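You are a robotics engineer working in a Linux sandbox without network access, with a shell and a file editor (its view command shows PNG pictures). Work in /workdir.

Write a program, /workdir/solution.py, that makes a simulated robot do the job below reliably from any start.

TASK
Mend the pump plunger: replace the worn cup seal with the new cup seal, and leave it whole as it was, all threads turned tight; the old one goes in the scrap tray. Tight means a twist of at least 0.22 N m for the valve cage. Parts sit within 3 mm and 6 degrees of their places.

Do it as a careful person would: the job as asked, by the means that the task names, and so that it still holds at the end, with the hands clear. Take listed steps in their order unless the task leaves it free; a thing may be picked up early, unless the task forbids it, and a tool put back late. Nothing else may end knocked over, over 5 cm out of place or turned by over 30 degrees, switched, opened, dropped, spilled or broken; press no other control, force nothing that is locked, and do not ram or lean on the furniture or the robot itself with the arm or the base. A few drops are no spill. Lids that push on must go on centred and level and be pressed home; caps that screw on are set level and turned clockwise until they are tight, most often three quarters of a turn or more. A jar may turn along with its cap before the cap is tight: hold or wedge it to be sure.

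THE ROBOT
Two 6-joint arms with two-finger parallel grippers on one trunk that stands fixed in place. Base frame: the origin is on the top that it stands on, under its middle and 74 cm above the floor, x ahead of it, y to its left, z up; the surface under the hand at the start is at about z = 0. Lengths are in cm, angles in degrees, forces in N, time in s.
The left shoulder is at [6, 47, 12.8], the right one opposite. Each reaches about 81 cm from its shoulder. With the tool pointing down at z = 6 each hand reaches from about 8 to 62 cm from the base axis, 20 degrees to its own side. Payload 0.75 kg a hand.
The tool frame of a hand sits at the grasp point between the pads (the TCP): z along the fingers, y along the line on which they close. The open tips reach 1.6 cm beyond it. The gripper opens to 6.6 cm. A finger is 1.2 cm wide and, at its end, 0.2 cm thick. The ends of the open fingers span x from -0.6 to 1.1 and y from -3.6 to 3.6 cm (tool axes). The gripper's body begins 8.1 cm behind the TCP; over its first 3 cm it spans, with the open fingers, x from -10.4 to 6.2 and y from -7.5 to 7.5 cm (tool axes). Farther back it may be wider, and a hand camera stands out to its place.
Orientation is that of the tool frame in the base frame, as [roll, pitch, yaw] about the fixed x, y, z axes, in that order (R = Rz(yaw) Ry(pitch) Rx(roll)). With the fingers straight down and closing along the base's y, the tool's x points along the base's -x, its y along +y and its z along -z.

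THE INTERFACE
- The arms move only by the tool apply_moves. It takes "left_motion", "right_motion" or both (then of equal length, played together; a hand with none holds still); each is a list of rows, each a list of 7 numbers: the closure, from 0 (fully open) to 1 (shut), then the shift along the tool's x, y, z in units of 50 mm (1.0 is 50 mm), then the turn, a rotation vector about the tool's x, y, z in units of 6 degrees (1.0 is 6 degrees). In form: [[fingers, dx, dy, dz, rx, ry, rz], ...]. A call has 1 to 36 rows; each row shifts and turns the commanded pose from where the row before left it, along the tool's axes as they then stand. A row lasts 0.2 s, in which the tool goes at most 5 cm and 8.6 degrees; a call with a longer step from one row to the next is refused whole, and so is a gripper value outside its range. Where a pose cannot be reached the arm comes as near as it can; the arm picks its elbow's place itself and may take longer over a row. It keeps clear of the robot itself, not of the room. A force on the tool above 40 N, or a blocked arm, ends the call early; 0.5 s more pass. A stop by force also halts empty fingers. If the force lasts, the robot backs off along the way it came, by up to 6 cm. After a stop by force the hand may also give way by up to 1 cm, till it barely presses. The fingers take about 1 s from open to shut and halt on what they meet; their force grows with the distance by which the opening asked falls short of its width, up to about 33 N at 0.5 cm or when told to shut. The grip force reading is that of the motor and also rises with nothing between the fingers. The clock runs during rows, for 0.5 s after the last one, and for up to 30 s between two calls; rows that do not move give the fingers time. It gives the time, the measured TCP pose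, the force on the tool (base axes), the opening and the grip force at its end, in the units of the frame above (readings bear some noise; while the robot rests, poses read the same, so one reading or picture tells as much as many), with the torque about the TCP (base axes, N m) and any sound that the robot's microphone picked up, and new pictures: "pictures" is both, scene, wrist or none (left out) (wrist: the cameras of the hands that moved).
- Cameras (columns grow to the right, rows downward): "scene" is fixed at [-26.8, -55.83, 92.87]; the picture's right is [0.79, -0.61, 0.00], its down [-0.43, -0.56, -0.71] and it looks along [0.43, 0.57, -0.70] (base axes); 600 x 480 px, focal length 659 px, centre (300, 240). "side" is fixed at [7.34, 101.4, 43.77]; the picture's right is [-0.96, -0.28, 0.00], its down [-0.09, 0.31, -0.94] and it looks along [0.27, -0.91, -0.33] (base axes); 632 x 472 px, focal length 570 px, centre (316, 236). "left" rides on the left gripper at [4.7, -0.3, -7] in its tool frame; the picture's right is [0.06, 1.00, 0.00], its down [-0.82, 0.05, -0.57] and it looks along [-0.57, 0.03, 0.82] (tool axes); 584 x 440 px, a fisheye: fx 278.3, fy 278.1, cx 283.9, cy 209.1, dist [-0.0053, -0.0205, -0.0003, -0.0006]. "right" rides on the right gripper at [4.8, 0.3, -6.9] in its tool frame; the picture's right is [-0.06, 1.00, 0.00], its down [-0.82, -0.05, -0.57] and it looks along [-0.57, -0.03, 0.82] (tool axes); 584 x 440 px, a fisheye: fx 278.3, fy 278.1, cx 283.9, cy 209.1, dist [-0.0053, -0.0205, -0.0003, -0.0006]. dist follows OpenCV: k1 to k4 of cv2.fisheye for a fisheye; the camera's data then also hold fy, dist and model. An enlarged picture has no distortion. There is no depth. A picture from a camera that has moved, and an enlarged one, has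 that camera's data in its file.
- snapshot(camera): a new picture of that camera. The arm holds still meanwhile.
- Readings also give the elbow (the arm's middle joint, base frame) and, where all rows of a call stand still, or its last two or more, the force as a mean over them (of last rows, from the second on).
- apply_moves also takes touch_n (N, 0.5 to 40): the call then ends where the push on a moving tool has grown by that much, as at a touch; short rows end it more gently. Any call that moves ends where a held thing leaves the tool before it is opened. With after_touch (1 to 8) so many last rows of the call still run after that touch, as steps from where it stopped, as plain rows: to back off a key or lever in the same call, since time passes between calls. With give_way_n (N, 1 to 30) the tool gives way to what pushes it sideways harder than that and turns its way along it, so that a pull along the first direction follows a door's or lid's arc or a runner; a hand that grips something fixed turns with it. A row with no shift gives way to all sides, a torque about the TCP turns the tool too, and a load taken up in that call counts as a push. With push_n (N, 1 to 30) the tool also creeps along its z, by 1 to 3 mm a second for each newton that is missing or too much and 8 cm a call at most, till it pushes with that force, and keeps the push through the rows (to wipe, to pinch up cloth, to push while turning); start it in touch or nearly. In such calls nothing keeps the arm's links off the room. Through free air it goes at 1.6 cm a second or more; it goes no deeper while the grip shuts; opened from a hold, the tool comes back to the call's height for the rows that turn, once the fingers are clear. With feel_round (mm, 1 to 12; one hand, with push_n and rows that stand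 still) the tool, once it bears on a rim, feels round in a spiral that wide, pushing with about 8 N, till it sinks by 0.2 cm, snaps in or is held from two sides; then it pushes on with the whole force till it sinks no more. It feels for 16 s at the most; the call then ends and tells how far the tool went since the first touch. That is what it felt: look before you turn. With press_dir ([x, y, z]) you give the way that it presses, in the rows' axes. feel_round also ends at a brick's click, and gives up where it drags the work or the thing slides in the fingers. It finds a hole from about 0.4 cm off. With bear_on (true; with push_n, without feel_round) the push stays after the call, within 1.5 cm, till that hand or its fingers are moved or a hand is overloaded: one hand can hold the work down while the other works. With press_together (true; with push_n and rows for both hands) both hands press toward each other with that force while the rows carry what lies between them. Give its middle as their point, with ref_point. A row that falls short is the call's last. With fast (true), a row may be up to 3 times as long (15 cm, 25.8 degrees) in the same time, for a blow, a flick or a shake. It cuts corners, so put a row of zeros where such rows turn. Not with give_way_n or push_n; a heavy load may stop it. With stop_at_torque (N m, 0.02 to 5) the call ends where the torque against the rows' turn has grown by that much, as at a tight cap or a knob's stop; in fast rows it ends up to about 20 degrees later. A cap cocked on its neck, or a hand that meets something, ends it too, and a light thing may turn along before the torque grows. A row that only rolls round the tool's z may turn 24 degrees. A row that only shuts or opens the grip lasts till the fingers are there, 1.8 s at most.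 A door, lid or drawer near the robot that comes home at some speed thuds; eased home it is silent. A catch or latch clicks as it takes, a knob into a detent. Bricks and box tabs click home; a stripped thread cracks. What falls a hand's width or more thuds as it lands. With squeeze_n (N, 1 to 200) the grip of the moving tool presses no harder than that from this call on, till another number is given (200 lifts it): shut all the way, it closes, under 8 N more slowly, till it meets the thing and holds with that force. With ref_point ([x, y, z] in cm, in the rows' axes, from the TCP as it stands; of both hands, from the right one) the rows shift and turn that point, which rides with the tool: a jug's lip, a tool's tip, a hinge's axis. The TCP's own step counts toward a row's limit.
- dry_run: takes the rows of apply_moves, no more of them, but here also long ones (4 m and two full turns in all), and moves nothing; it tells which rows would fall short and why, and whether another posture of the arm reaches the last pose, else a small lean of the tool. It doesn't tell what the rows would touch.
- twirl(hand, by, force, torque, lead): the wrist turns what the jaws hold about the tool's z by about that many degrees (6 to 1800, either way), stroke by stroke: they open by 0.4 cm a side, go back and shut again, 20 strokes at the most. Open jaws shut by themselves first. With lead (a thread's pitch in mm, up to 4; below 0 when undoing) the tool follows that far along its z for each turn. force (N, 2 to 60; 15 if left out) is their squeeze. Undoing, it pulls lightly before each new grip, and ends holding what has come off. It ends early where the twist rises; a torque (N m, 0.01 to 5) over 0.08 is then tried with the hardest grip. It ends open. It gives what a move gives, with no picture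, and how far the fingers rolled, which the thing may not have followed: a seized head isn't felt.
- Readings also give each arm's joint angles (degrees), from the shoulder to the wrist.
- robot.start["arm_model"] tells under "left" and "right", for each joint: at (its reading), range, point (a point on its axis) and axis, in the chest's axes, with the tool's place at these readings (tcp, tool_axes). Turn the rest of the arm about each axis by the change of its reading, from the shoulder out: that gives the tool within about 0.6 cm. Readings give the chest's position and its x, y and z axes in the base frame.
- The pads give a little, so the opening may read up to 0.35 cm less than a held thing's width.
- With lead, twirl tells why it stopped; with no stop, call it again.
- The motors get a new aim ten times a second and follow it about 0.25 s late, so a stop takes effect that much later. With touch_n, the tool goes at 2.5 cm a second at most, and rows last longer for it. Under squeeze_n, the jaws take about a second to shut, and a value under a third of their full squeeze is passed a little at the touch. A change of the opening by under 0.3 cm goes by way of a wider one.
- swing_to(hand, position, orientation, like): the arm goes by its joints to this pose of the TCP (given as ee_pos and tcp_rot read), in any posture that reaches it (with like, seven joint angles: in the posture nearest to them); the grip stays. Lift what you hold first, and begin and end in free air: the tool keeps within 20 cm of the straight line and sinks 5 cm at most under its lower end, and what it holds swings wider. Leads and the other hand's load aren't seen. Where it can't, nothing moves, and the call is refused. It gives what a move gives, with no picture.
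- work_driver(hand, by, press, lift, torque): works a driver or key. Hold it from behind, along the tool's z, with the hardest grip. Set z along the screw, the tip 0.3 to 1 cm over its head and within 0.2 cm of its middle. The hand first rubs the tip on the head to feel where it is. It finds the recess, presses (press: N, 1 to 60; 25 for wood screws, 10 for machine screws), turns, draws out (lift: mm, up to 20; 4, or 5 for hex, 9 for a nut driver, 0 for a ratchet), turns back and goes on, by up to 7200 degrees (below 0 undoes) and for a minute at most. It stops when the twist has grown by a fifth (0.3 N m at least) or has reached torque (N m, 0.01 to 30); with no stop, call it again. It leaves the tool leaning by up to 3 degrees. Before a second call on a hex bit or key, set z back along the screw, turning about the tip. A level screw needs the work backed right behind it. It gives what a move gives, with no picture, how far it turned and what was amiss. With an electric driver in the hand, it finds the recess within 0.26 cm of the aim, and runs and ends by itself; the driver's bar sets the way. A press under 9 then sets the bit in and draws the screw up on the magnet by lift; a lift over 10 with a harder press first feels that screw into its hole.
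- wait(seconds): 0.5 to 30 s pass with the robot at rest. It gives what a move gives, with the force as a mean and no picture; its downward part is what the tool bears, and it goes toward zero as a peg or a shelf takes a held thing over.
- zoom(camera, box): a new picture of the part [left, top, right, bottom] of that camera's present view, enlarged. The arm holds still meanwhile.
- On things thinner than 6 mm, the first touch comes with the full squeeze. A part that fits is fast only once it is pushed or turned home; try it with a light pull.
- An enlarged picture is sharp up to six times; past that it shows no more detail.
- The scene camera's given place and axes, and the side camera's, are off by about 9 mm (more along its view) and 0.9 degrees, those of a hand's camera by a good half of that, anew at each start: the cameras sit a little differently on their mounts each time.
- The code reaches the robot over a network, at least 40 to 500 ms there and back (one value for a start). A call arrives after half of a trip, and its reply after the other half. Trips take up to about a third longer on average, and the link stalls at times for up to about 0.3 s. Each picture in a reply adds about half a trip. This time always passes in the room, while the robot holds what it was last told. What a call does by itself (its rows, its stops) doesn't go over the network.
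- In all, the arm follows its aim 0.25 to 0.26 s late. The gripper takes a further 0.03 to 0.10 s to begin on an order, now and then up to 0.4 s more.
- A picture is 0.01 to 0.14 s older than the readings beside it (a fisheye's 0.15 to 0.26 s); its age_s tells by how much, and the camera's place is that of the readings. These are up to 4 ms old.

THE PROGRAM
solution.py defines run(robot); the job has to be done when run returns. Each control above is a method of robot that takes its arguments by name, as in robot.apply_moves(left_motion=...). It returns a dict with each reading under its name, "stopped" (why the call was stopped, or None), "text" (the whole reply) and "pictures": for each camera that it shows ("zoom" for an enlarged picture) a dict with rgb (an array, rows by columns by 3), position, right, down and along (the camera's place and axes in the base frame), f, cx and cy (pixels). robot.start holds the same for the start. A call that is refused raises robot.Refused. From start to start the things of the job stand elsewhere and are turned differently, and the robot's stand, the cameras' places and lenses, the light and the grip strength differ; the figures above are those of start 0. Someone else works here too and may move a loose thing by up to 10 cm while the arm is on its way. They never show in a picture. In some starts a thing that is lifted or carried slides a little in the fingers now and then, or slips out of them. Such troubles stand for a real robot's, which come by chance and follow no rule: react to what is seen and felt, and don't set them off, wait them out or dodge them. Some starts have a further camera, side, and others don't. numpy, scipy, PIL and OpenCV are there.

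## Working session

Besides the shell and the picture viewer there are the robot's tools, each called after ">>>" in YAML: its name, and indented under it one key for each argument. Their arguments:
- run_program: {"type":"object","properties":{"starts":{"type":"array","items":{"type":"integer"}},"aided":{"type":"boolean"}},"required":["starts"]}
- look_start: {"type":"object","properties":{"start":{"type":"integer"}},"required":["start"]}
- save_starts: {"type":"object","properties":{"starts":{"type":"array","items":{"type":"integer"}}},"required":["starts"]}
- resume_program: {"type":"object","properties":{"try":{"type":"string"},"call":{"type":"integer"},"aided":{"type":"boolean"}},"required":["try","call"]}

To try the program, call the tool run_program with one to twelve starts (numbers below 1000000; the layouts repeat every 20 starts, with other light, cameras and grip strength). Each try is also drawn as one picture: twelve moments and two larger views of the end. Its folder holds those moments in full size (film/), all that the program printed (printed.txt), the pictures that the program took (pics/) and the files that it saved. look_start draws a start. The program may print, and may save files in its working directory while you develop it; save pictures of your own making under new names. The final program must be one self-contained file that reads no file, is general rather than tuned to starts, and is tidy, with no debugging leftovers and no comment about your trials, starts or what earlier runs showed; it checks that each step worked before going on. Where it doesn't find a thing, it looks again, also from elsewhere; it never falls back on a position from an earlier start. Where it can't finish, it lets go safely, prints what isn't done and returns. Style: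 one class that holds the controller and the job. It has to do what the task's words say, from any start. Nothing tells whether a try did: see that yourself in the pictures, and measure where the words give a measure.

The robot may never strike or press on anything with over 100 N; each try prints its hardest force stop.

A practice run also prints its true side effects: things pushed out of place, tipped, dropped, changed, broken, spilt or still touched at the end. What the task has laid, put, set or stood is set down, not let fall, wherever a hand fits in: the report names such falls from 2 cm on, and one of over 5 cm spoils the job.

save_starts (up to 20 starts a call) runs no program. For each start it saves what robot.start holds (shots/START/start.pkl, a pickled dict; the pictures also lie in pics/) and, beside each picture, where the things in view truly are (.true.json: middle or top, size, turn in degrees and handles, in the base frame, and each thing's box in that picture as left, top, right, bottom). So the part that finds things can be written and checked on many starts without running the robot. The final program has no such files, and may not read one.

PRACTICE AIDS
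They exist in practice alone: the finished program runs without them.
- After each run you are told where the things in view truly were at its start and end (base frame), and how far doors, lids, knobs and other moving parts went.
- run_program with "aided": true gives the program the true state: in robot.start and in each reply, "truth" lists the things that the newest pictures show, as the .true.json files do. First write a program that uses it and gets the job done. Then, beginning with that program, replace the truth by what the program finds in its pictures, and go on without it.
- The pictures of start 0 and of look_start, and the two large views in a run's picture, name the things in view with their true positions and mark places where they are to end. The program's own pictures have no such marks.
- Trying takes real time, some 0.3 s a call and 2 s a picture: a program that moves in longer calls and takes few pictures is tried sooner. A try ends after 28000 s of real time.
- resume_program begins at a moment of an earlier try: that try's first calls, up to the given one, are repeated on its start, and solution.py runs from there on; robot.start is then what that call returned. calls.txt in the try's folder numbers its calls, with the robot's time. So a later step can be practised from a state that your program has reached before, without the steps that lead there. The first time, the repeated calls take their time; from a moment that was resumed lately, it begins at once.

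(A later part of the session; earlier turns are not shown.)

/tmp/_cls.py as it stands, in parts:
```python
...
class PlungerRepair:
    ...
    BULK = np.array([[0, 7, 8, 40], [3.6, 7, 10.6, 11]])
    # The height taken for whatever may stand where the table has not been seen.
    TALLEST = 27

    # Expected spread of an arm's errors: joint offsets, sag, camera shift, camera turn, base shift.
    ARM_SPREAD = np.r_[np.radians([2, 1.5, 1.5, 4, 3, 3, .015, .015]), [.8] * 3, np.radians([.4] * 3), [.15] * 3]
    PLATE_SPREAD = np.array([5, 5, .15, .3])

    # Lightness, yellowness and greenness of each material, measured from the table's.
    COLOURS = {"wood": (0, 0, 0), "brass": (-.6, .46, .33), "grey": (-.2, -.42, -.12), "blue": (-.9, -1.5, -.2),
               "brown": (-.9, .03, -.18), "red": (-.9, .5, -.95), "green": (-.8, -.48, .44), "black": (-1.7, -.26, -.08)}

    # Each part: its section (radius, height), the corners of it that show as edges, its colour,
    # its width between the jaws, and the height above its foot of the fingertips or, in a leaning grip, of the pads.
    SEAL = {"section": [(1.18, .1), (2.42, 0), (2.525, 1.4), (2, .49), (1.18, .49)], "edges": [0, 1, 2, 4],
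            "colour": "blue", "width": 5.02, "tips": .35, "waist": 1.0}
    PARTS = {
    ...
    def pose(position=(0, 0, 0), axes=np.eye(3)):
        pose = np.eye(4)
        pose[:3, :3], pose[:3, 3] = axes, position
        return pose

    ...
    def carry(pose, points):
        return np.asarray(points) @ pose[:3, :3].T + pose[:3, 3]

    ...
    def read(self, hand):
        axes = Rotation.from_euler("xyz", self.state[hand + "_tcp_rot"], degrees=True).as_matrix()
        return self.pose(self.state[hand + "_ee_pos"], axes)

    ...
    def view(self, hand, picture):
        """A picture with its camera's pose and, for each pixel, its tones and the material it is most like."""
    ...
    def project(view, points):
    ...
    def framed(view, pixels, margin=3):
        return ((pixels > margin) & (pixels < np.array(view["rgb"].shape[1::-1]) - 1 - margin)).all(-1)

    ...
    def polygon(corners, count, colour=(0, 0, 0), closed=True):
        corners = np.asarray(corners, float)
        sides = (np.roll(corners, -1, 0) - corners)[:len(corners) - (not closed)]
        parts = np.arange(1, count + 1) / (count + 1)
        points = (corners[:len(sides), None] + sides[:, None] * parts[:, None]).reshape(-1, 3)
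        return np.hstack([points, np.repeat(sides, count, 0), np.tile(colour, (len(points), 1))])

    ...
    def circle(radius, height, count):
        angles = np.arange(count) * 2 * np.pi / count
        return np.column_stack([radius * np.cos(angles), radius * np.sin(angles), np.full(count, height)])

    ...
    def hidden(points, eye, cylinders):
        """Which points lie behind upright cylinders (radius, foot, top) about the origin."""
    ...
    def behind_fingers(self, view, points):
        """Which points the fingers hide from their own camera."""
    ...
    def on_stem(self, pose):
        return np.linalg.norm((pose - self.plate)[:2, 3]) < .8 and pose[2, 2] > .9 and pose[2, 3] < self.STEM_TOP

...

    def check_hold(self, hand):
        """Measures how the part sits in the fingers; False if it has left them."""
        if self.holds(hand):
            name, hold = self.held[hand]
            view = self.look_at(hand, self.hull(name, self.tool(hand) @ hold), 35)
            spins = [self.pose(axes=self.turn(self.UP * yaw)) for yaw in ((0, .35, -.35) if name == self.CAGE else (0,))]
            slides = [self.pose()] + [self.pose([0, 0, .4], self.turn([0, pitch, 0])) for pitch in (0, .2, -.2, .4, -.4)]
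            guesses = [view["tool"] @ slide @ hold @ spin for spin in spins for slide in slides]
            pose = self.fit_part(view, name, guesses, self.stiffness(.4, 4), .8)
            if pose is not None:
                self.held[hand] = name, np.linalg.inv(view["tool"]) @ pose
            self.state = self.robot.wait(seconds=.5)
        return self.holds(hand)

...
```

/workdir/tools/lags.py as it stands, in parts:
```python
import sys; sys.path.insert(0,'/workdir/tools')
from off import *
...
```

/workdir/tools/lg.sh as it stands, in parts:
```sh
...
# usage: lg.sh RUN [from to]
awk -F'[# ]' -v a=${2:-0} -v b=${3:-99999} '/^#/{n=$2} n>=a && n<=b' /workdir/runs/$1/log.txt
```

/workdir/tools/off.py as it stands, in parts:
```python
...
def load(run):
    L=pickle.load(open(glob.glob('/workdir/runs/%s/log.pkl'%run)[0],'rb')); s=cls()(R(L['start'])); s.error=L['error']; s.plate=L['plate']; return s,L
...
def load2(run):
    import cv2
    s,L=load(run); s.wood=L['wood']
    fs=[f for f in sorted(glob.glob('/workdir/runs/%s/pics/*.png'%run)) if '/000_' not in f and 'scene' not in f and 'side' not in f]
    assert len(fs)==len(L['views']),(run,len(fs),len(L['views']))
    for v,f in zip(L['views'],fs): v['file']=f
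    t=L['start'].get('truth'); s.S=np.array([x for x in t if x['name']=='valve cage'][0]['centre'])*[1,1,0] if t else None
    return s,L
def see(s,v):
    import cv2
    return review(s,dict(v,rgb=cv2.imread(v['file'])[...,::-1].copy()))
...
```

View /tmp/a.png

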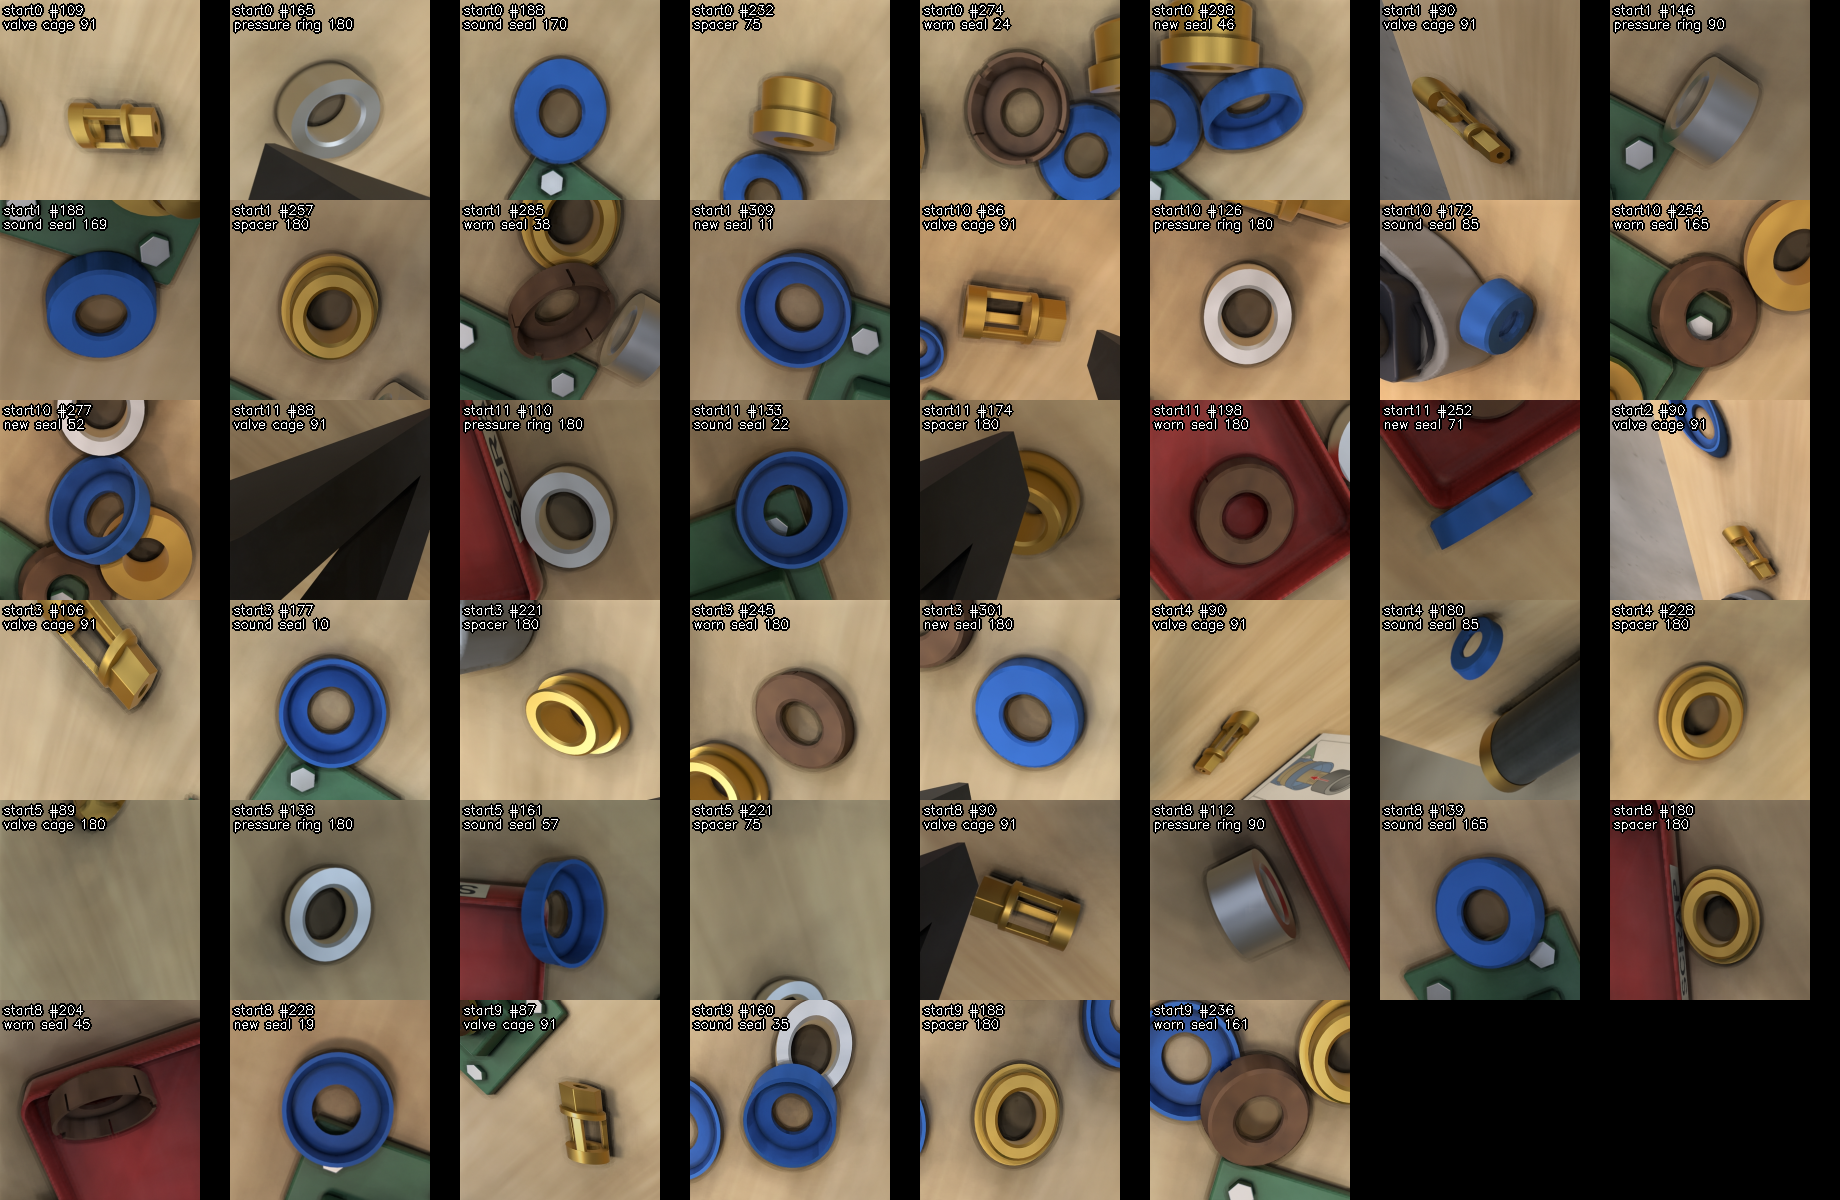

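```bash
cd /workdir && cp -r src /tmp/src_v1 && cat > /tmp/b2.py <<'E'
# colour statistics over the visible surface for true poses, and for parts wrongly supposed on the stem
import sys; sys.path.insert(0,'/workdir/tools')
from off import *
import cv2, collections
def surface(s,view,name,pose):
    sec=np.array(s.PARTS[name]['section']); solid=cv2.erode(cv2.fillPoly(np.zeros((400,150),np.uint8),[np.round(sec*50+[0,10]).astype(np.int32)],1),np.ones((3,3)))
    pts=np.vstack([s.circle(r,h,16) for r,h,_ in s.polygon(np.c_[sec,sec[:,0]*0],2)[:,:3]])
    eye=s.carry(np.linalg.inv(pose),view['pose'][:3,3]); rays=eye-pts
    passed=pts[:,None]+(rays/np.linalg.norm(rays,axis=1)[:,None])[:,None]*np.arange(.1,5,.1)[:,None]
    rows=np.clip(passed[...,2]*50+10.5,0,399).astype(int); cols=np.minimum(np.hypot(passed[...,0],passed[...,1])*50+.5,149).astype(int)
    pts=s.carry(pose,pts[~solid[rows,cols].any(1)]); foot=s.plate[:3,3]
    pts=pts[~s.hidden(pts-foot,view['pose'][:3,3]-foot,[(1.03,3.8,11.7)])&~s.behind_fingers(view,pts)]
    px=s.project(view,pts); px=np.round(px[s.framed(view,px)]).astype(int)
    return np.bincount(view['material'][px[:,1],px[:,0]],minlength=8)/max(len(px),1)
out=collections.defaultdict(list)
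for r in sorted(glob.glob('/workdir/runs/010_*')):
    run=r.split('/')[-1]; s,L=load2(run)
    log=open(r+'/log.txt').read().split('\n')
    for v in L['views']:
        ls=[l for l in log if l.startswith('#%d '%v['n']) and ' FIT ' in l and 'NONE' not in l]
        if not ls: continue
        name=ls[0].split('FIT ')[1].split(' [')[0]; p=np.array(ls[0].split('[')[1].split(']')[0].split(),float)
        w=see(s,v); kind='hold' if 'check_hold' in v['by'] else 'stem' if s.on_stem(s.pose(p)) else 'table'
        out[s.PARTS[name]['colour'],name if 'seal' not in name else '',kind].append((surface(s,w,name,s.pose(p)),run,v['n']))
print(list(s.COLOURS))
for k in sorted(out):
    a=np.array([x[0] for x in out[k]]); i=list(s.COLOURS).index(k[0]); j=a[:,i].argmin()
    print(k,len(a),'own pct',np.percentile(a[:,i],[0,10,50]),'mean',a.mean(0),'worst',a[j],out[k][j][1:])
E
python3 /tmp/b2.py
```

```text
['wood', 'brass', 'grey', 'blue', 'brown', 'red', 'green', 'black']
('blue', '', 'hold') 82 own pct [0.94 0.96 0.99] mean [0.   0.   0.02 0.98 0.   0.   0.   0.  ] worst [0.   0.   0.05 0.94 0.   0.   0.01 0.  ] ('010_start15', 125)
('blue', '', 'stem') 36 own pct [0.89 0.91 0.95] mean [0.   0.01 0.02 0.95 0.01 0.   0.   0.01] worst [0.   0.02 0.05 0.89 0.03 0.   0.   0.02] ('010_start5', 114)
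('blue', '', 'table') 62 own pct [0.53 0.92 0.97] mean [0.   0.01 0.03 0.96 0.   0.   0.   0.  ] worst [0.01 0.44 0.02 0.53 0.   0.   0.   0.  ] ('010_start17', 48)
('brass', 'spacer', 'hold') 49 own pct [0.81 0.87 0.9 ] mean [0.1  0.89 0.   0.   0.   0.   0.   0.  ] worst [0.19 0.81 0.   0.   0.   0.   0.   0.  ] ('010_start7', 267)
('brass', 'spacer', 'stem') 26 own pct [0.68 0.7  0.84] mean [0.06 0.81 0.05 0.01 0.01 0.   0.03 0.03] worst [0.07 0.68 0.1  0.   0.   0.   0.15 0.  ] ('010_start4', 265)
('brass', 'spacer', 'table') 28 own pct [0.75 0.77 0.86] mean [0.14 0.86 0.   0.   0.   0.   0.   0.  ] worst [0.22 0.75 0.   0.   0.   0.   0.   0.03] ('010_start2', 239)
('brass', 'valve cage', 'hold') 48 own pct [0.79 0.81 0.84] mean [0.15 0.84 0.01 0.   0.   0.   0.   0.  ] worst [0.14 0.79 0.07 0.   0.   0.   0.   0.  ] ('010_start7', 88)
('brass', 'valve cage', 'stem') 48 own pct [0.73 0.77 0.81] mean [0.07 0.81 0.08 0.   0.02 0.   0.   0.01] worst [0.12 0.73 0.04 0.   0.04 0.   0.   0.06] ('010_start2', 338)
('brass', 'valve cage', 'table') 24 own pct [0.77 0.8  0.83] mean [0.17 0.83 0.   0.   0.   0.   0.   0.  ] worst [0.23 0.77 0.   0.   0.   0.   0.   0.  ] ('010_start0', 334)
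('brown', '', 'hold') 40 own pct [0.95 0.96 0.99] mean [0.01 0.   0.   0.   0.99 0.   0.   0.  ] worst [0.01 0.   0.   0.   0.95 0.   0.   0.04] ('010_start6', 179)
('brown', '', 'stem') 12 own pct [0.76 0.8  0.87] mean [0.02 0.02 0.   0.   0.87 0.   0.   0.08] worst [0.   0.05 0.   0.   0.76 0.   0.   0.2 ] ('010_start4', 163)
('brown', '', 'table') 28 own pct [0.93 0.98 1.  ] mean [0.   0.   0.   0.   0.99 0.01 0.   0.  ] worst [0.   0.   0.   0.   0.93 0.07 0.   0.  ] ('010_start18', 203)
('grey', 'pressure ring', 'hold') 48 own pct [0.4  0.49 0.53] mean [0.43 0.   0.55 0.   0.01 0.   0.   0.01] worst [0.47 0.   0.4  0.   0.   0.   0.   0.13] ('010_start3', 106)
('grey', 'pressure ring', 'stem') 24 own pct [0.39 0.45 0.57] mean [0.06 0.07 0.55 0.3  0.   0.   0.   0.03] worst [0.19 0.06 0.39 0.28 0.   0.   0.   0.08] ('010_start5', 281)
('grey', 'pressure ring', 'table') 24 own pct [0.5  0.52 0.52] mean [0.47 0.   0.53 0.   0.   0.   0.   0.  ] worst [0.48 0.   0.5  0.   0.   0.   0.   0.02] ('010_start3', 111)
```

```bash
cd /workdir && cat > /tmp/b3.py <<'E'
import pickle,glob,numpy as np
np.set_printoptions(precision=1,suppress=True)
for f in sorted(glob.glob('runs/0*/log.pkl')):
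    if f[5:8] not in ('007','009','010','012'): continue
    L=pickle.load(open(f,'rb')); last={}
    for c in [(0,'',{},L['start'])]+list(L['calls']):
        r=c[3]
        if 'left_ee_pos' in r: hands=np.array([r['left_ee_pos'],r['right_ee_pos']]); op=[r['left_opening'],r['right_opening']]; gf=max(r['left_grip_force'],r['right_grip_force'])
        if gf>5:
            for k in list(last):
                last[k]=[x for x in last[k] if np.linalg.norm(hands-x[0],axis=1).min()>6]
        tr=r.get('truth') or []
        for name in {t['name'] for t in tr if 'centre' in t}:
            ps=[np.array(t['centre']) for t in tr if t['name']==name]
            if name=='cup seal' and len(ps)<2: continue
            for p,n in last.get(name,[]):
                d=min(np.linalg.norm(p-q) for q in ps)
                if d>1.5 and p[2]<4: print(f[5:-8],name,'moved',p,'->',ps,'between calls',n,c[0],'hands',hands.ravel())
            last[name]=[(p,c[0]) for p in ps]
E
python3 /tmp/b3.py | cut -c1-230
```

```text
007_start0 worn cup seal moved [16.   0.9  3.2] -> [array([30.2,  4.7, 15.4])] between calls 151 152 hands [ 30.8   5.4  16.8  24.  -36.5  33.7]
007_start0 cup seal moved [13.4 18.6  3.7] -> [array([21.4, 27.6,  0.7]), array([30.2,  4.9, 15. ])] between calls 204 205 hands [ 30.8   5.6  16.4  24.  -36.5  33.7]
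007_start0 pressure ring moved [16.6  9.8  3.7] -> [array([30.2,  5.1, 15.5])] between calls 226 227 hands [ 30.9   5.6  17.3  24.  -36.5  33.7]
007_start0 valve cage moved [22.7 16.6  3.6] -> [array([22.5, 16.6,  6.3])] between calls 248 249 hands [ 22.6  17.7   9.7  24.  -36.5  33.7]
007_start13 cup seal moved [ 29.2 -24.7   3.9] -> [array([10. , 17.3,  0.7]), array([30.5, -4.9, 15.5])] between calls 195 196 hands [22.1 35.6 33.6 30.3 -4.8 16.7]
007_start13 pressure ring moved [ 17.  -10.6   3.8] -> [array([30.3, -4.7, 15.5])] between calls 219 220 hands [22.1 35.6 33.6 30.1 -4.6 17.5]
007_start13 valve cage moved [ 23.1 -17.6   3.6] -> [array([ 23.1, -17.7,   6.5])] between calls 242 243 hands [ 22.1  35.6  33.6  22.7 -17.6  10.1]
007_start2 worn cup seal moved [27.6 19.2  3.8] -> [array([25.5,  5.1, 15.4])] between calls 150 151 hands [ 26.    5.3  16.2  23.2 -35.6  33.5]
007_start2 seal spacer moved [10.8  2.6  3.9] -> [array([25. ,  5.4, 15.6])] between calls 173 174 hands [ 25.7   5.2  17.1  23.2 -35.6  33.5]
007_start2 cup seal moved [21.8 27.1  3.9] -> [array([ 9.8, 11.2,  0.7]), array([25.3,  5.1, 15.2])] between calls 197 198 hands [ 25.8   5.3  16.3  23.2 -35.6  33.5]
007_start2 valve cage moved [19.8 18.1  3.6] -> [array([19.7, 18.4,  6.4])] between calls 245 246 hands [ 20.3  18.7  10.1  23.2 -35.6  33.5]
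007_start3 worn cup seal moved [16.6 -0.2  3.7] -> [array([30.8,  4.8, 15.4])] between calls 155 156 hands [ 30.7   4.3  16.6  23.2 -35.4  33.5]
007_start3 seal spacer moved [29.5 31.1  1.3] -> [array([30. , 27.3,  1.3])] between calls 172 173 hands [ 29.9  30.6   7.4  23.2 -35.4  33.5]
007_start3 seal spacer moved [30.  27.3  1.3] -> [array([30.4, 25.1,  1.3])] between calls 173 174 hands [ 29.9  30.6   7.4  23.2 -35.4  33.5]
007_start3 cup seal moved [15.6  9.1  3.8] -> [array([21.5, 25.5,  0.7]), array([30.4,  5. , 15.4])] between calls 207 208 hands [ 30.4   4.3  16.8  23.2 -35.4  33.5]
007_start3 valve cage moved [21.5 16.3  3.6] -> [array([21.4, 16.5,  6.7])] between calls 247 248 hands [ 21.4  15.9  10.4  23.2 -35.4  33.5]
007_start4 worn cup seal moved [11.5  3.1  3.6] -> [array([30.7,  9.9, 15.5])] between calls 149 150 hands [ 31.2  10.4  16.6  22.2 -36.   32.5]
007_start4 cup seal moved [28.7 29.1  3.7] -> [array([18.7,  9.4,  0.7]), array([30.9, 10.3, 15.5])] between calls 198 199 hands [ 31.4  10.7  16.6  22.2 -36.   32.5]
007_start4 valve cage moved [22.6 22.1  3.6] -> [array([22.6, 22.2,  6.5])] between calls 239 240 hands [ 23.   22.9  10.   22.2 -36.   32.5]
007_start8 worn cup seal moved [12.8  0.8  3.3] -> [array([25.5, -4.9, 15.1])] between calls 148 149 hands [24.6 36.7 33.2 25.2 -4.  16.4]
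007_start8 seal spacer moved [11.8 -8.2  3.8] -> [array([25.2, -4.8, 15.7])] between calls 171 172 hands [24.6 36.7 33.2 24.9 -4.  17.5]
007_start8 cup seal moved [ 20.7 -27.1   3.6] -> [array([20.6, 25.4,  0.7]), array([25.5, -4.9, 15. ])] between calls 192 193 hands [24.6 36.7 33.2 25.2 -4.1 16.6]
007_start8 pressure ring moved [ 10.8 -17.3   3.7] -> [array([25.2, -5.2, 15.4])] between calls 214 215 hands [24.6 36.7 33.2 24.9 -4.4 17.3]
007_start8 valve cage moved [ 19.6 -18.2   3.6] -> [array([ 19.4, -18.3,   6.1])] between calls 240 241 hands [ 24.6  36.7  33.2  19.2 -17.4   9.9]
009_start8 cup seal moved [20.5 25.4  2.4] -> [array([24.8,  6. ,  4.1]), array([17.8,  7.1,  0.7])] between calls 193 194 hands [ 24.7   5.2   5.4  22.4 -33.1  33.5]
009_start8 cup seal moved [24.4  5.9  2.2] -> [array([25.6, -5.2, 14.2]), array([17.8,  7.1,  0.7])] between calls 221 222 hands [23.  33.2 33.5 25.2 -4.3 15.8]
009_start8 seal spacer moved [39.7 -2.2  2.3] -> [array([25.5, -5.2, 14.4])] between calls 251 252 hands [22.9 33.3 33.6 25.2 -4.3 16.3]
009_start8 cup seal moved [17.8  6.9  2. ] -> [array([25.6, -5. ,  4.5]), array([25.3, -5. , 14. ])] between calls 286 287 hands [22.9 33.3 33.7 25.  -4.  15.7]
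009_start8 pressure ring moved [ 40.9 -11.    1. ] -> [array([ 46.5, -18. ,   1. ])] between calls 302 303 hands [ 22.9  33.3  33.7  40.8 -10.4   5.3]
009_start8 pressure ring moved [ 46.2 -18.1   2.3] -> [array([25.6, -5.3, 14.5])] between calls 320 321 hands [22.9 33.3 33.7 25.4 -4.3 16.5]
010_start0 worn cup seal moved [17.6  0.6  1.9] -> [array([ 19. , -12.1,  15.1])] between calls 202 203 hands [ 20.7  33.2  33.1  18.9 -11.1  16.4]
010_start0 cup seal moved [21.3 27.6  2.1] -> [array([30.4,  5.2, 14. ]), array([39.6, 17.2,  0.7])] between calls 228 229 hands [ 31.    5.8  15.7  21.9 -32.5  33.2]
010_start0 seal spacer moved [44.7  8.3  2.6] -> [array([30.6,  4.8, 14.1])] between calls 261 262 hands [ 31.2   5.5  16.   21.9 -32.6  33.3]
010_start0 cup seal moved [39.5 17.4  2.2] -> [array([30.5,  5. ,  4.5]), array([30.6,  5.3, 14.1])] between calls 293 294 hands [ 31.2   5.8  15.6  21.9 -32.6  33.4]
010_start0 pressure ring moved [30.7 20.9  2.2] -> [array([30.7,  5. , 14.2])] between calls 318 319 hands [ 31.1   5.8  16.2  21.9 -32.6  33.4]
010_start1 worn cup seal moved [28.1 -4.6  1.6] -> [array([ 26.5, -21. ,  15.8])] between calls 190 191 hands [ 21.1  33.3  33.3  27.5 -22.   16.9]
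010_start1 cup seal moved [ 8.6 18.7  2.2] -> [array([20.3,  4.8, 14.4]), array([15.1, -8.1,  0.7])] between calls 215 216 hands [ 20.7   5.2  15.7  21.4 -34.6  33.3]
010_start1 seal spacer moved [30.3 12.5  2.6] -> [array([20.7,  4.9, 14.7])] between calls 243 244 hands [ 21.    5.2  16.4  21.3 -34.7  33.5]
010_start1 cup seal moved [15.1 -8.4  1.9] -> [array([20.4,  5. ,  4.5]), array([20.4,  4.9, 14.1])] between calls 274 275 hands [ 20.8   5.2  15.3  21.2 -34.8  33.5]
010_start1 pressure ring moved [35.3 -0.5  2.2] -> [array([20.8,  5. , 14.1])] between calls 298 299 hands [ 21.1   5.3  15.9  21.2 -34.8  33.5]
010_start13 cup seal moved [10.2 17.3  2.2] -> [array([25.7,  4.8,  4.6]), array([18.8,  4.1,  0.7])] between calls 198 199 hands [ 26.1   5.1   6.3  21.3 -33.3  33.5]
010_start13 cup seal moved [25.9  4.9  1.8] -> [array([30.5, -4.9, 13.9]), array([18.8,  4.1,  0.7])] between calls 220 221 hands [20.5 33.2 33.6 30.4 -4.7 15.4]
010_start13 seal spacer moved [16.9 -6.1  2.5] -> [array([30.4, -5.1, 14.5])] between calls 249 250 hands [20.4 33.3 33.7 30.3 -4.8 16.3]
010_start13 cup seal moved [19.   4.   2.2] -> [array([30.6, -4.9,  4.5]), array([30.4, -4.9, 14. ])] between calls 280 281 hands [20.3 33.4 33.7 30.2 -4.8 15.6]
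010_start13 pressure ring moved [ 18.1 -15.1   2.4] -> [array([30.3, -5.1, 14.4])] between calls 305 306 hands [20.3 33.4 33.7 30.2 -4.9 16.4]
010_start15 cup seal moved [26.5 24.8  2.3] -> [array([15. ,  8.1,  2.9]), array([ 10.9, -22.9,   0.7])] between calls 193 194 hands [ 15.6   8.4   4.5  22.3 -33.3  33.3]
010_start15 cup seal moved [14.7  7.9  1.8] -> [array([25.6,  0.1, 14. ]), array([ 10.9, -22.9,   0.7])] between calls 216 217 hands [21.6 33.9 33.5 25.9  0.6 15.2]
010_start15 seal spacer moved [ 24.8 -12.9   2.5] -> [array([25.6,  0. , 14.6])] between calls 244 245 hands [21.5 34.  33.7 26.   0.5 16.4]
010_start15 cup seal moved [ 11.  -22.9   2.2] -> [array([25.5,  0. ,  4.5]), array([25.5,  0. , 14.2])] between calls 271 272 hands [21.4 34.  33.7 25.8  0.6 15.5]
010_start15 pressure ring moved [ 22.  -21.8   2.5] -> [array([25.6,  0. , 14.3])] between calls 297 298 hands [21.4 34.1 33.7 25.9  0.5 16.2]
010_start17 worn cup seal moved [18.3  4.8  2. ] -> [array([ 30.1, -20.8,  15.9])] between calls 195 196 hands [ 23.2  32.9  33.1  30.8 -20.6  17.1]
010_start17 cup seal moved [40.5 -3.6  2.2] -> [array([25.3, -5.3,  4.4]), array([39.6, 16.6,  0.7])] between calls 219 220 hands [23.2 32.9 33.2 25.9 -5.   5.7]
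010_start17 cup seal moved [25.2 -5.2  0.7] -> [array([ 21.8, -10.7,   0.7]), array([39.6, 16.6,  0.7])] between calls 230 231 hands [ 25.   -6.2   4.3  22.3 -33.7  33.2]
010_start17 cup seal moved [ 21.7 -10.7   2.2] -> [array([25.3, -5.3,  4.4]), array([39.6, 16.6,  0.7])] between calls 251 252 hands [23.2 32.9 32.8 25.8 -5.   5.8]
010_start17 cup seal moved [25.5 -5.3  1.7] -> [array([30.5,  4.9, 13.9]), array([39.6, 16.6,  0.7])] between calls 274 275 hands [ 30.6   3.8  14.8  22.2 -33.7  33.4]
010_start17 seal spacer moved [18.3 -3.1  2.2] -> [array([30.6,  4.9, 14.3])] between calls 300 301 hands [ 30.8   3.7  15.8  22.1 -33.8  33.5]
010_start17 cup seal moved [39.8 16.6  2. ] -> [array([30.5,  5. ,  4.5]), array([30.6,  5. , 14.3])] between calls 327 328 hands [ 30.8   3.9  15.2  22.1 -33.8  33.6]
010_start17 pressure ring moved [15.4 10.8  2.3] -> [array([30.3,  5. , 14.4])] between calls 351 352 hands [ 30.5   3.9  15.9  22.1 -33.8  33.6]
010_start18 worn cup seal moved [20.1 -1.1  1.8] -> [array([ 22.6, -15.6,  15.7])] between calls 193 194 hands [ 21.9  33.5  33.5  22.5 -15.3  16.9]
010_start18 cup seal moved [45.9 12.6  2. ] -> [array([30.9, 10. , 14.3]), array([16.2,  8.9,  0.7])] between calls 218 219 hands [ 31.    9.7  15.6  21.6 -32.8  33.4]
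010_start18 seal spacer moved [24.5 26.1  2.8] -> [array([30.6, 10.2, 14.6])] between calls 246 247 hands [ 30.8   9.9  16.4  21.6 -32.9  33.5]
010_start18 cup seal moved [16.2  9.   2.2] -> [array([30.5, 10. ,  4.5]), array([30.5, 10.3, 14.3])] between calls 274 275 hands [ 30.6   9.9  15.6  21.5 -32.9  33.5]
010_start18 pressure ring moved [17.3 19.   2.5] -> [array([30.5, 10.2, 14.3])] between calls 299 300 hands [ 30.7   9.8  16.2  21.5 -32.9  33.5]
010_start2 worn cup seal moved [17.2 -5.9  2.4] -> [array([ 16.4, -20.1,  16.1])] between calls 196 197 hands [ 21.7  33.9  33.1  15.8 -19.9  17.5]
010_start2 cup seal moved [ 9.8 11.1  2.2] -> [array([25.2,  4.8, 14.2]), array([39.9,  3. ,  0.7])] between calls 220 221 hands [ 25.6   5.   15.2  21.4 -32.9  33.4]
010_start2 seal spacer moved [ 8.5 20.6  2.7] -> [array([25.2,  4.8, 14.6])] between calls 248 249 hands [ 25.7   5.   16.1  21.4 -32.9  33.3]
010_start2 cup seal moved [39.8  2.9  1.9] -> [array([25.5,  5. ,  4.5]), array([25.3,  4.9, 14.1])] between calls 272 273 hands [ 25.7   5.1  14.7  21.5 -32.9  33.3]
010_start2 pressure ring moved [18.7 19.7  2.4] -> [array([25.3,  4.9, 14.3])] between calls 299 300 hands [ 25.8   5.1  16.   21.5 -32.9  33.3]
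010_start3 worn cup seal moved [18.7  2.9  1.9] -> [array([ 25.6, -19.3,  15.7])] between calls 194 195 hands [ 22.1  33.5  33.6  25.1 -18.5  17.1]
010_start3 cup seal moved [21.5 25.6  2.3] -> [array([30.6,  5.2, 14.2]), array([18.5, -3.9,  0.7])] between calls 220 221 hands [ 30.5   4.6  15.8  21.6 -32.1  33.5]
010_start3 seal spacer moved [35.3 29.4  2.6] -> [array([30.5,  5.3, 14.7])] between calls 250 251 hands [ 30.5   4.6  16.4  21.6 -32.2  33.7]
010_start3 cup seal moved [18.5 -3.8  2. ] -> [array([30.6,  5. ,  4.5]), array([30.8,  5.3, 14. ])] between calls 278 279 hands [ 30.8   4.7  15.5  21.6 -32.3  33.7]
010_start3 pressure ring moved [30.6 21.3  2.3] -> [array([30.7,  5.2, 14.2])] between calls 302 303 hands [ 30.7   4.5  16.1  21.6 -32.3  33.8]
010_start4 worn cup seal moved [19.7 -1.2  1.8] -> [array([ 32.2, -16.4,  15.7])] between calls 200 201 hands [ 21.6  34.2  33.4  32.  -16.   17.1]
010_start4 cup seal moved [18.6  9.3  2.1] -> [array([30.5, 10.1, 14.3]), array([43.8, 16.3,  0.7])] between calls 224 225 hands [ 31.   10.6  15.8  21.1 -32.8  33.6]
010_start4 seal spacer moved [14.7 18.8  2.7] -> [array([30.5,  9.9, 14.7])] between calls 251 252 hands [ 31.1  10.4  16.6  21.  -32.9  33.7]
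010_start4 cup seal moved [43.9 16.2  2. ] -> [array([30.5, 10. ,  4.5]), array([30.7, 10. , 14.2])] between calls 276 277 hands [ 31.3  10.4  15.4  21.  -33.   33.7]
010_start4 pressure ring moved [22.9 23.9  2.4] -> [array([30.5,  9.9, 14.6])] between calls 302 303 hands [ 31.   10.3  16.4  21.  -33.   33.8]
010_start5 cup seal moved [41.7 -3.7  2.2] -> [array([30.4, -4.9, 14.1]), array([18.3,  3.9,  0.7])] between calls 193 194 hands [21.8 32.4 33.2 30.7 -4.5 15.3]
010_start5 seal spacer moved [ 13.3 -20.1   2.7] -> [array([30.2, -4.8, 14.7])] between calls 222 223 hands [21.8 32.5 33.2 30.5 -4.5 16.1]
010_start5 cup seal moved [18.3  3.9  1.8] -> [array([30.4, -5. ,  4.5]), array([30.3, -4.8, 14.1])] between calls 246 247 hands [21.8 32.4 33.2 30.6 -4.5 15.1]
010_start5 pressure ring moved [ 15.2 -10.8   2.3] -> [array([30.4, -4.8, 14.4])] between calls 269 270 hands [21.8 32.5 33.2 30.6 -4.5 16. ]
010_start6 cup seal moved [16.3 20.   0.7] -> [array([11. , 22.1,  0.8]), array([ 32.2, -22.7,   0.7])] between calls 192 193 hands [22.2 32.9 33.1 16.5 18.7  4.2]
010_start6 cup seal moved [11.  22.1  0.8] -> [array([ 7.1, 23.5,  0.7]), array([ 32.2, -22.7,   0.7])] between calls 193 194 hands [22.2 32.9 33.1 16.5 19.   4.7]
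010_start6 cup seal moved [ 7.2 23.8  1.8] -> [array([15.3,  8.4,  4.2]), array([ 32.2, -22.7,   0.7])] between calls 211 212 hands [ 15.    7.4   5.2  21.3 -32.9  33.3]
010_start6 cup seal moved [15.6  8.3  1.9] -> [array([15.4, -4.9, 13.9]), array([ 32.2, -22.7,   0.7])] between calls 235 236 hands [22.6 32.7 33.1 15.1 -5.  15.5]
010_start6 seal spacer moved [24.3  6.1  2.8] -> [array([15.7, -4.6, 14. ])] between calls 289 290 hands [22.5 32.8 33.2 15.6 -4.5 16.4]
010_start6 cup seal moved [ 32.3 -22.7   2.1] -> [array([15.4, -5. ,  4.5]), array([15.9, -4.8, 14.2])] between calls 319 320 hands [22.5 32.8 33.2 15.6 -4.8 15.7]
010_start6 pressure ring moved [ 29.3 -13.6   2. ] -> [array([16. , -4.7, 14.3])] between calls 345 346 hands [22.5 32.8 33.2 15.7 -4.9 16.4]
010_start7 worn cup seal moved [26.8 -4.6  1.4] -> [array([42. , -9.2, 15.3])] between calls 209 210 hands [21.6 33.3 33.3 42.4 -8.5 16.5]
010_start7 cup seal moved [16.1 26.   2.1] -> [array([30.4, 10.1, 14.4]), array([40. , 21.7,  0.7])] between calls 239 240 hands [ 30.6  10.2  15.7  22.4 -33.6  32.9]
010_start7 seal spacer moved [17.8  2.8  2.4] -> [array([30.3, 10. , 14.3])] between calls 268 269 hands [ 30.6  10.1  16.2  22.3 -33.6  33.1]
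010_start7 cup seal moved [40.  21.8  1.9] -> [array([30.5, 10. ,  4.5]), array([30.5, 10. , 14.1])] between calls 295 296 hands [ 30.8  10.2  15.5  22.2 -33.6  33.1]
010_start7 pressure ring moved [14.9 14.5  2.3] -> [array([30.4, 10. , 14.4])] between calls 321 322 hands [ 30.6  10.2  16.4  22.2 -33.7  33.1]
012_start0 valve cage moved [20.   7.5  3.8] -> [array([14.8,  7.7,  1.9])] between calls 104 105 hands [ 25.9  13.6  22.   22.2 -33.5  33.1]
012_start0 pressure ring moved [38. 13.  2.] -> [array([30.7,  5.1, 14.4])] between calls 140 141 hands [ 31.2   5.7  16.5  22.1 -33.5  33.1]
012_start0 pressure ring moved [31.8 17.2  2.1] -> [array([30.5,  5.1, 14.2])] between calls 157 158 hands [ 31.1   5.8  16.2  22.1 -33.5  33.1]
012_start0 seal spacer moved [30.6 15.6  2.4] -> [array([30.9,  5.2, 14.4])] between calls 224 225 hands [ 31.4   5.9  16.4  22.1 -33.5  33.1]
012_start0 seal spacer moved [18.4 32.6  2.3] -> [array([19.1, 16.7,  2.2])] between calls 227 228 hands [ 28.9  17.5  22.   22.1 -33.5  33.1]
012_start0 seal spacer moved [19.1 16.7  2.2] -> [array([24.5, 18.1,  2.2])] between calls 228 229 hands [ 28.9  17.4  22.1  22.1 -33.5  33.1]
012_start0 worn cup seal moved [32.4 19.4  2.2] -> [array([30.6,  5.1, 14.3])] between calls 266 267 hands [ 31.1   5.9  15.7  22.1 -33.5  33.1]
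012_start0 cup seal moved [21.2 27.6  2.3] -> [array([30.6,  4.9, 14.1]), array([25.8, 13.2,  1.1])] between calls 290 291 hands [ 31.1   5.6  15.6  22.1 -33.5  33.1]
012_start1 valve cage moved [-7.3 16.1  2.1] -> [array([-9.9, 14.2,  1.9])] between calls 85 86 hands [ 18.7  16.5  22.1  21.3 -34.9  33.2]
012_start1 pressure ring moved [33.2 17.7  2.2] -> [array([20.5,  5.1, 14.4])] between calls 138 139 hands [ 20.9   5.4  16.4  21.3 -34.9  33.2]
012_start1 cup seal moved [22.5 17.2  2.1] -> [array([ 8.7, 18.8,  0.7]), array([20.5,  5. , 14.1])] between calls 180 181 hands [ 20.9   5.3  15.4  21.3 -34.9  33.2]
012_start1 seal spacer moved [22.1 14.1  2.4] -> [array([20.5,  4.9, 14.4])] between calls 249 250 hands [ 20.8   5.2  16.   21.3 -35.   33.2]
012_start1 cup seal moved [ 8.9 18.6  2. ] -> [array([20.4,  4.9, 14. ]), array([22.4, -3.3,  1.2])] between calls 301 302 hands [ 20.7   5.2  15.2  21.3 -35.   33.2]
012_start10 pressure ring moved [27.6 25.4  2.4] -> [array([25.6,  5.1, 14.2])] between calls 118 119 hands [ 25.8   4.2  16.2  21.7 -34.4  33.4]
012_start10 cup seal moved [31.8 15.3  0.7] -> [array([18. , 14.9,  0.7]), array([36.7, 10.3,  0.7])] between calls 149 150 hands [ 32.2  14.6   4.6  21.7 -34.4  33.4]
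012_start10 cup seal moved [36.7 10.3  0.7] -> [array([18. , 14.9,  0.7]), array([38.6,  8.3,  0.7])] between calls 150 151 hands [ 32.4  14.4   4.7  21.7 -34.4  33.4]
012_start10 cup seal moved [38.6  8.3  1.9] -> [array([18. , 14.9,  0.7]), array([25.7,  5. , 13.8])] between calls 164 165 hands [ 25.8   4.   15.3  21.7 -34.4  33.4]
012_start10 cup seal moved [39.6 28.   2.6] -> [array([18. , 14.9,  0.7]), array([7.2, 6.9, 2.6])] between calls 167 168 hands [ 25.8  13.6  22.1  21.7 -34.4  33.4]
012_start10 cup seal moved [7.2 6.9 2.6] -> [array([18. , 14.9,  0.7]), array([6.5, 2.9, 2.6])] between calls 168 169 hands [ 25.8  13.6  22.2  21.7 -34.4  33.4]
012_start10 seal spacer moved [40.3 22.7  1.8] -> [array([25.7,  5.2, 14.1])] between calls 211 212 hands [ 25.9   4.2  16.5  21.7 -34.4  33.4]
012_start10 seal spacer moved [32.6  6.7  2. ] -> [array([25.7,  5.1, 14.1])] between calls 228 229 hands [ 25.9   4.   15.4  21.7 -34.4  33.4]
012_start10 pressure ring moved [25.4 17.6  1. ] -> [array([24.3, 19.3,  1. ])] between calls 230 231 hands [ 28.7  10.3  14.9  21.7 -34.4  33.4]
012_start10 cup seal moved [18.1 15.   2. ] -> [array([25.6,  5. , 13.9]), array([6.5, 2.9, 2.6])] between calls 269 270 hands [ 25.6   4.3  15.4  21.7 -34.4  33.4]
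012_start11 valve cage moved [ 47.6 -13.8   2.2] -> [array([ 49.3, -14.2,   1.9])] between calls 83 84 hands [ 21.1  33.9  33.1  22.8 -17.4  22.1]
012_start11 seal spacer moved [28.9 -9.6  2.4] -> [array([20.5, -5. , 14.6])] between calls 166 167 hands [21.1 33.9 33.2 20.3 -4.5 16.5]
012_start11 cup seal moved [18.  12.   1.6] -> [array([20.5, -4.9, 13.6]), array([ 16.5, -10.8,   1.5])] between calls 214 215 hands [ 21.   -4.4  14.8  21.5 -32.7  33.5]
012_start2 cup seal moved [ 9.8 11.2  0.7] -> [array([-3.5, 24.5,  2.6]), array([25.5,  5. ,  7.5])] between calls 84 85 hands [ 20.8  11.7  19.   20.8 -33.   33.4]
012_start2 cup seal moved [-3.5 24.5  2.6] -> [array([-6.8, 24.1,  0.7]), array([25.5,  5. ,  7.5])] between calls 85 86 hands [ 19.3  15.5  21.9  20.8 -33.   33.4]
012_start2 valve cage moved [ 2.9 15.1  2.2] -> [array([-0.4, 12. ,  1.9])] between calls 85 86 hands [ 19.3  15.5  21.9  20.8 -33.   33.4]
012_start3 valve cage moved [15.8 14.1  2.6] -> [array([15.6, 16.9,  1.9])] between calls 101 102 hands [ 26.3  11.2  22.2  21.2 -32.2  33.5]
012_start3 pressure ring moved [29.7 24.9  2.6] -> [array([30.7,  5. , 14.3])] between calls 136 137 hands [ 30.6   4.5  16.3  21.2 -32.2  33.5]
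012_start3 pressure ring moved [32.2 17.   2.4] -> [array([30.7,  5. , 14.4])] between calls 152 153 hands [ 30.7   4.4  16.4  21.2 -32.2  33.5]
012_start3 seal spacer moved [30.4 28.6  2.7] -> [array([30.7,  5.1, 14.5])] between calls 213 214 hands [ 30.6   4.6  16.3  21.2 -32.2  33.5]
012_start3 cup seal moved [21.5 25.6  2.2] -> [array([30.7,  4.9, 14. ]), array([26.8, 13.8,  1.1])] between calls 260 261 hands [ 30.5   4.4  15.4  21.2 -32.2  33.5]
012_start3 cup seal moved [18.2  3.4  2. ] -> [array([30.4,  5. , 14. ]), array([26.8, 13.8,  1.1])] between calls 276 277 hands [ 30.3   4.4  15.3  21.2 -32.2  33.5]
012_start3 cup seal moved [32.9 17.8  1.9] -> [array([30.7,  4.9, 14.3]), array([26.8, 13.8,  1.1])] between calls 293 294 hands [ 30.5   4.6  15.8  21.2 -32.2  33.5]
012_start4 valve cage moved [29.  38.9  1.9] -> [array([38.9, 43. ,  1.9])] between calls 85 86 hands [ 29.5  21.9  22.   20.9 -32.6  33.4]
012_start4 pressure ring moved [22.9 24.4  2.5] -> [array([30.4, 10.1, 14.5])] between calls 122 123 hands [ 31.   10.6  16.4  20.9 -32.6  33.4]
012_start4 pressure ring moved [26.3 21.7  2.4] -> [array([30.5, 10.1, 14.4])] between calls 138 139 hands [ 31.1  10.5  16.3  20.9 -32.6  33.4]
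012_start4 cup seal moved [29.8 31.3  2.2] -> [array([18.7,  9.4,  0.7]), array([30.7, 10.3, 14.2])] between calls 172 173 hands [ 31.2  10.7  15.4  20.9 -32.6  33.4]
012_start4 cup seal moved [45.   4.2  2.6] -> [array([18.7,  9.4,  0.7]), array([ 54.4, -25.3,   2.6])] between calls 175 176 hands [ 28.1  20.9  22.   20.9 -32.6  33.4]
012_start4 worn cup seal moved [23.1 13.9  2.2] -> [array([30.2, 10.1, 14.2])] between calls 262 263 hands [ 30.6  10.7  15.4  20.9 -32.6  33.4]
012_start4 worn cup seal moved [33.7 19.8  2. ] -> [array([30.4, 10.2, 14. ])] between calls 279 280 hands [ 30.9  10.7  15.4  20.9 -32.6  33.4]
012_start4 cup seal moved [18.5  9.5  2.1] -> [array([30.2,  9.9, 14. ]), array([ 54.4, -25.3,   2.6])] between calls 296 297 hands [ 30.6  10.4  15.5  20.9 -32.6  33.4]
012_start4 cup seal moved [37.6  8.7  1.9] -> [array([30.4,  9.9, 13.8]), array([ 54.4, -25.3,   2.6])] between calls 317 318 hands [ 31.1  10.   15.4  20.9 -32.6  33.4]
012_start5 seal spacer moved [ 35.9 -13.3   2.5] -> [array([30.4, -5. , 14.8])] between calls 196 197 hands [21.7 32.5 33.1 30.6 -4.8 16.5]
012_start5 seal spacer moved [ 28.3 -23.5   2.8] -> [array([30.3, -5.1, 14.8])] between calls 213 214 hands [21.7 32.5 33.1 30.6 -4.8 16.4]
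012_start5 pressure ring moved [ 18.5 -11.3   1. ] -> [array([16.2, -9.7,  1. ])] between calls 215 216 hands [ 21.7  32.5  33.1  26.8 -10.9  15.1]
012_start5 seal spacer moved [ 12.7 -22.5   2.2] -> [array([ 11.2, -20.7,   2.2])] between calls 216 217 hands [ 21.7  32.5  33.1  25.4 -13.5  21.7]
012_start8 seal spacer moved [ 18.4 -13.7   2.6] -> [array([25.4, -5.1, 14.4])] between calls 172 173 hands [22.6 33.2 33.2 25.1 -4.1 16.5]
012_start8 scrap tray moved [ 31.5 -22.9   1.4] -> [array([ 32.7, -24.2,   1.4])] between calls 174 175 hands [ 22.6  33.2  33.2  29.6 -12.2  15.8]
012_start8 cup seal moved [ 24.5 -12.9   1.2] -> [array([20.6, 25.4,  0.7]), array([  5.1, -26.3,   0.7])] between calls 174 175 hands [ 22.6  33.2  33.2  29.6 -12.2  15.8]
012_start8 cup seal moved [20.5 25.4  2.4] -> [array([25.2, -4.3, 14.2]), array([  5.1, -26.3,   0.7])] between calls 220 221 hands [ 24.9  -5.3  15.5  22.5 -32.8  33.5]
012_start9 valve cage moved [33.8  2.3  1.9] -> [array([32.1,  0.7,  1.9])] between calls 82 83 hands [ 43.8  21.2  30.2  22.8 -34.4  33.3]
012_start9 pressure ring moved [20.5 14.   2.2] -> [array([20.6,  0.2, 14.1])] between calls 135 136 hands [ 19.8  -0.6  16.5  22.7 -34.5  33.3]
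012_start9 cup seal moved [19.  13.2  1.9] -> [array([13.2, 10.3,  0.7]), array([23.8, 19.4,  0.7])] between calls 182 183 hands [ 17.2   3.8  16.7  22.7 -34.5  33.3]
012_start9 pressure ring moved [19.  16.3  1. ] -> [array([18.7, 20.6,  1. ])] between calls 182 183 hands [ 17.2   3.8  16.7  22.7 -34.5  33.3]
012_start9 worn cup seal moved [  9.2 -10.4   1.7] -> [array([20.5,  0.1, 13.9])] between calls 228 229 hands [ 19.8  -0.7  15.5  22.7 -34.5  33.3]
```

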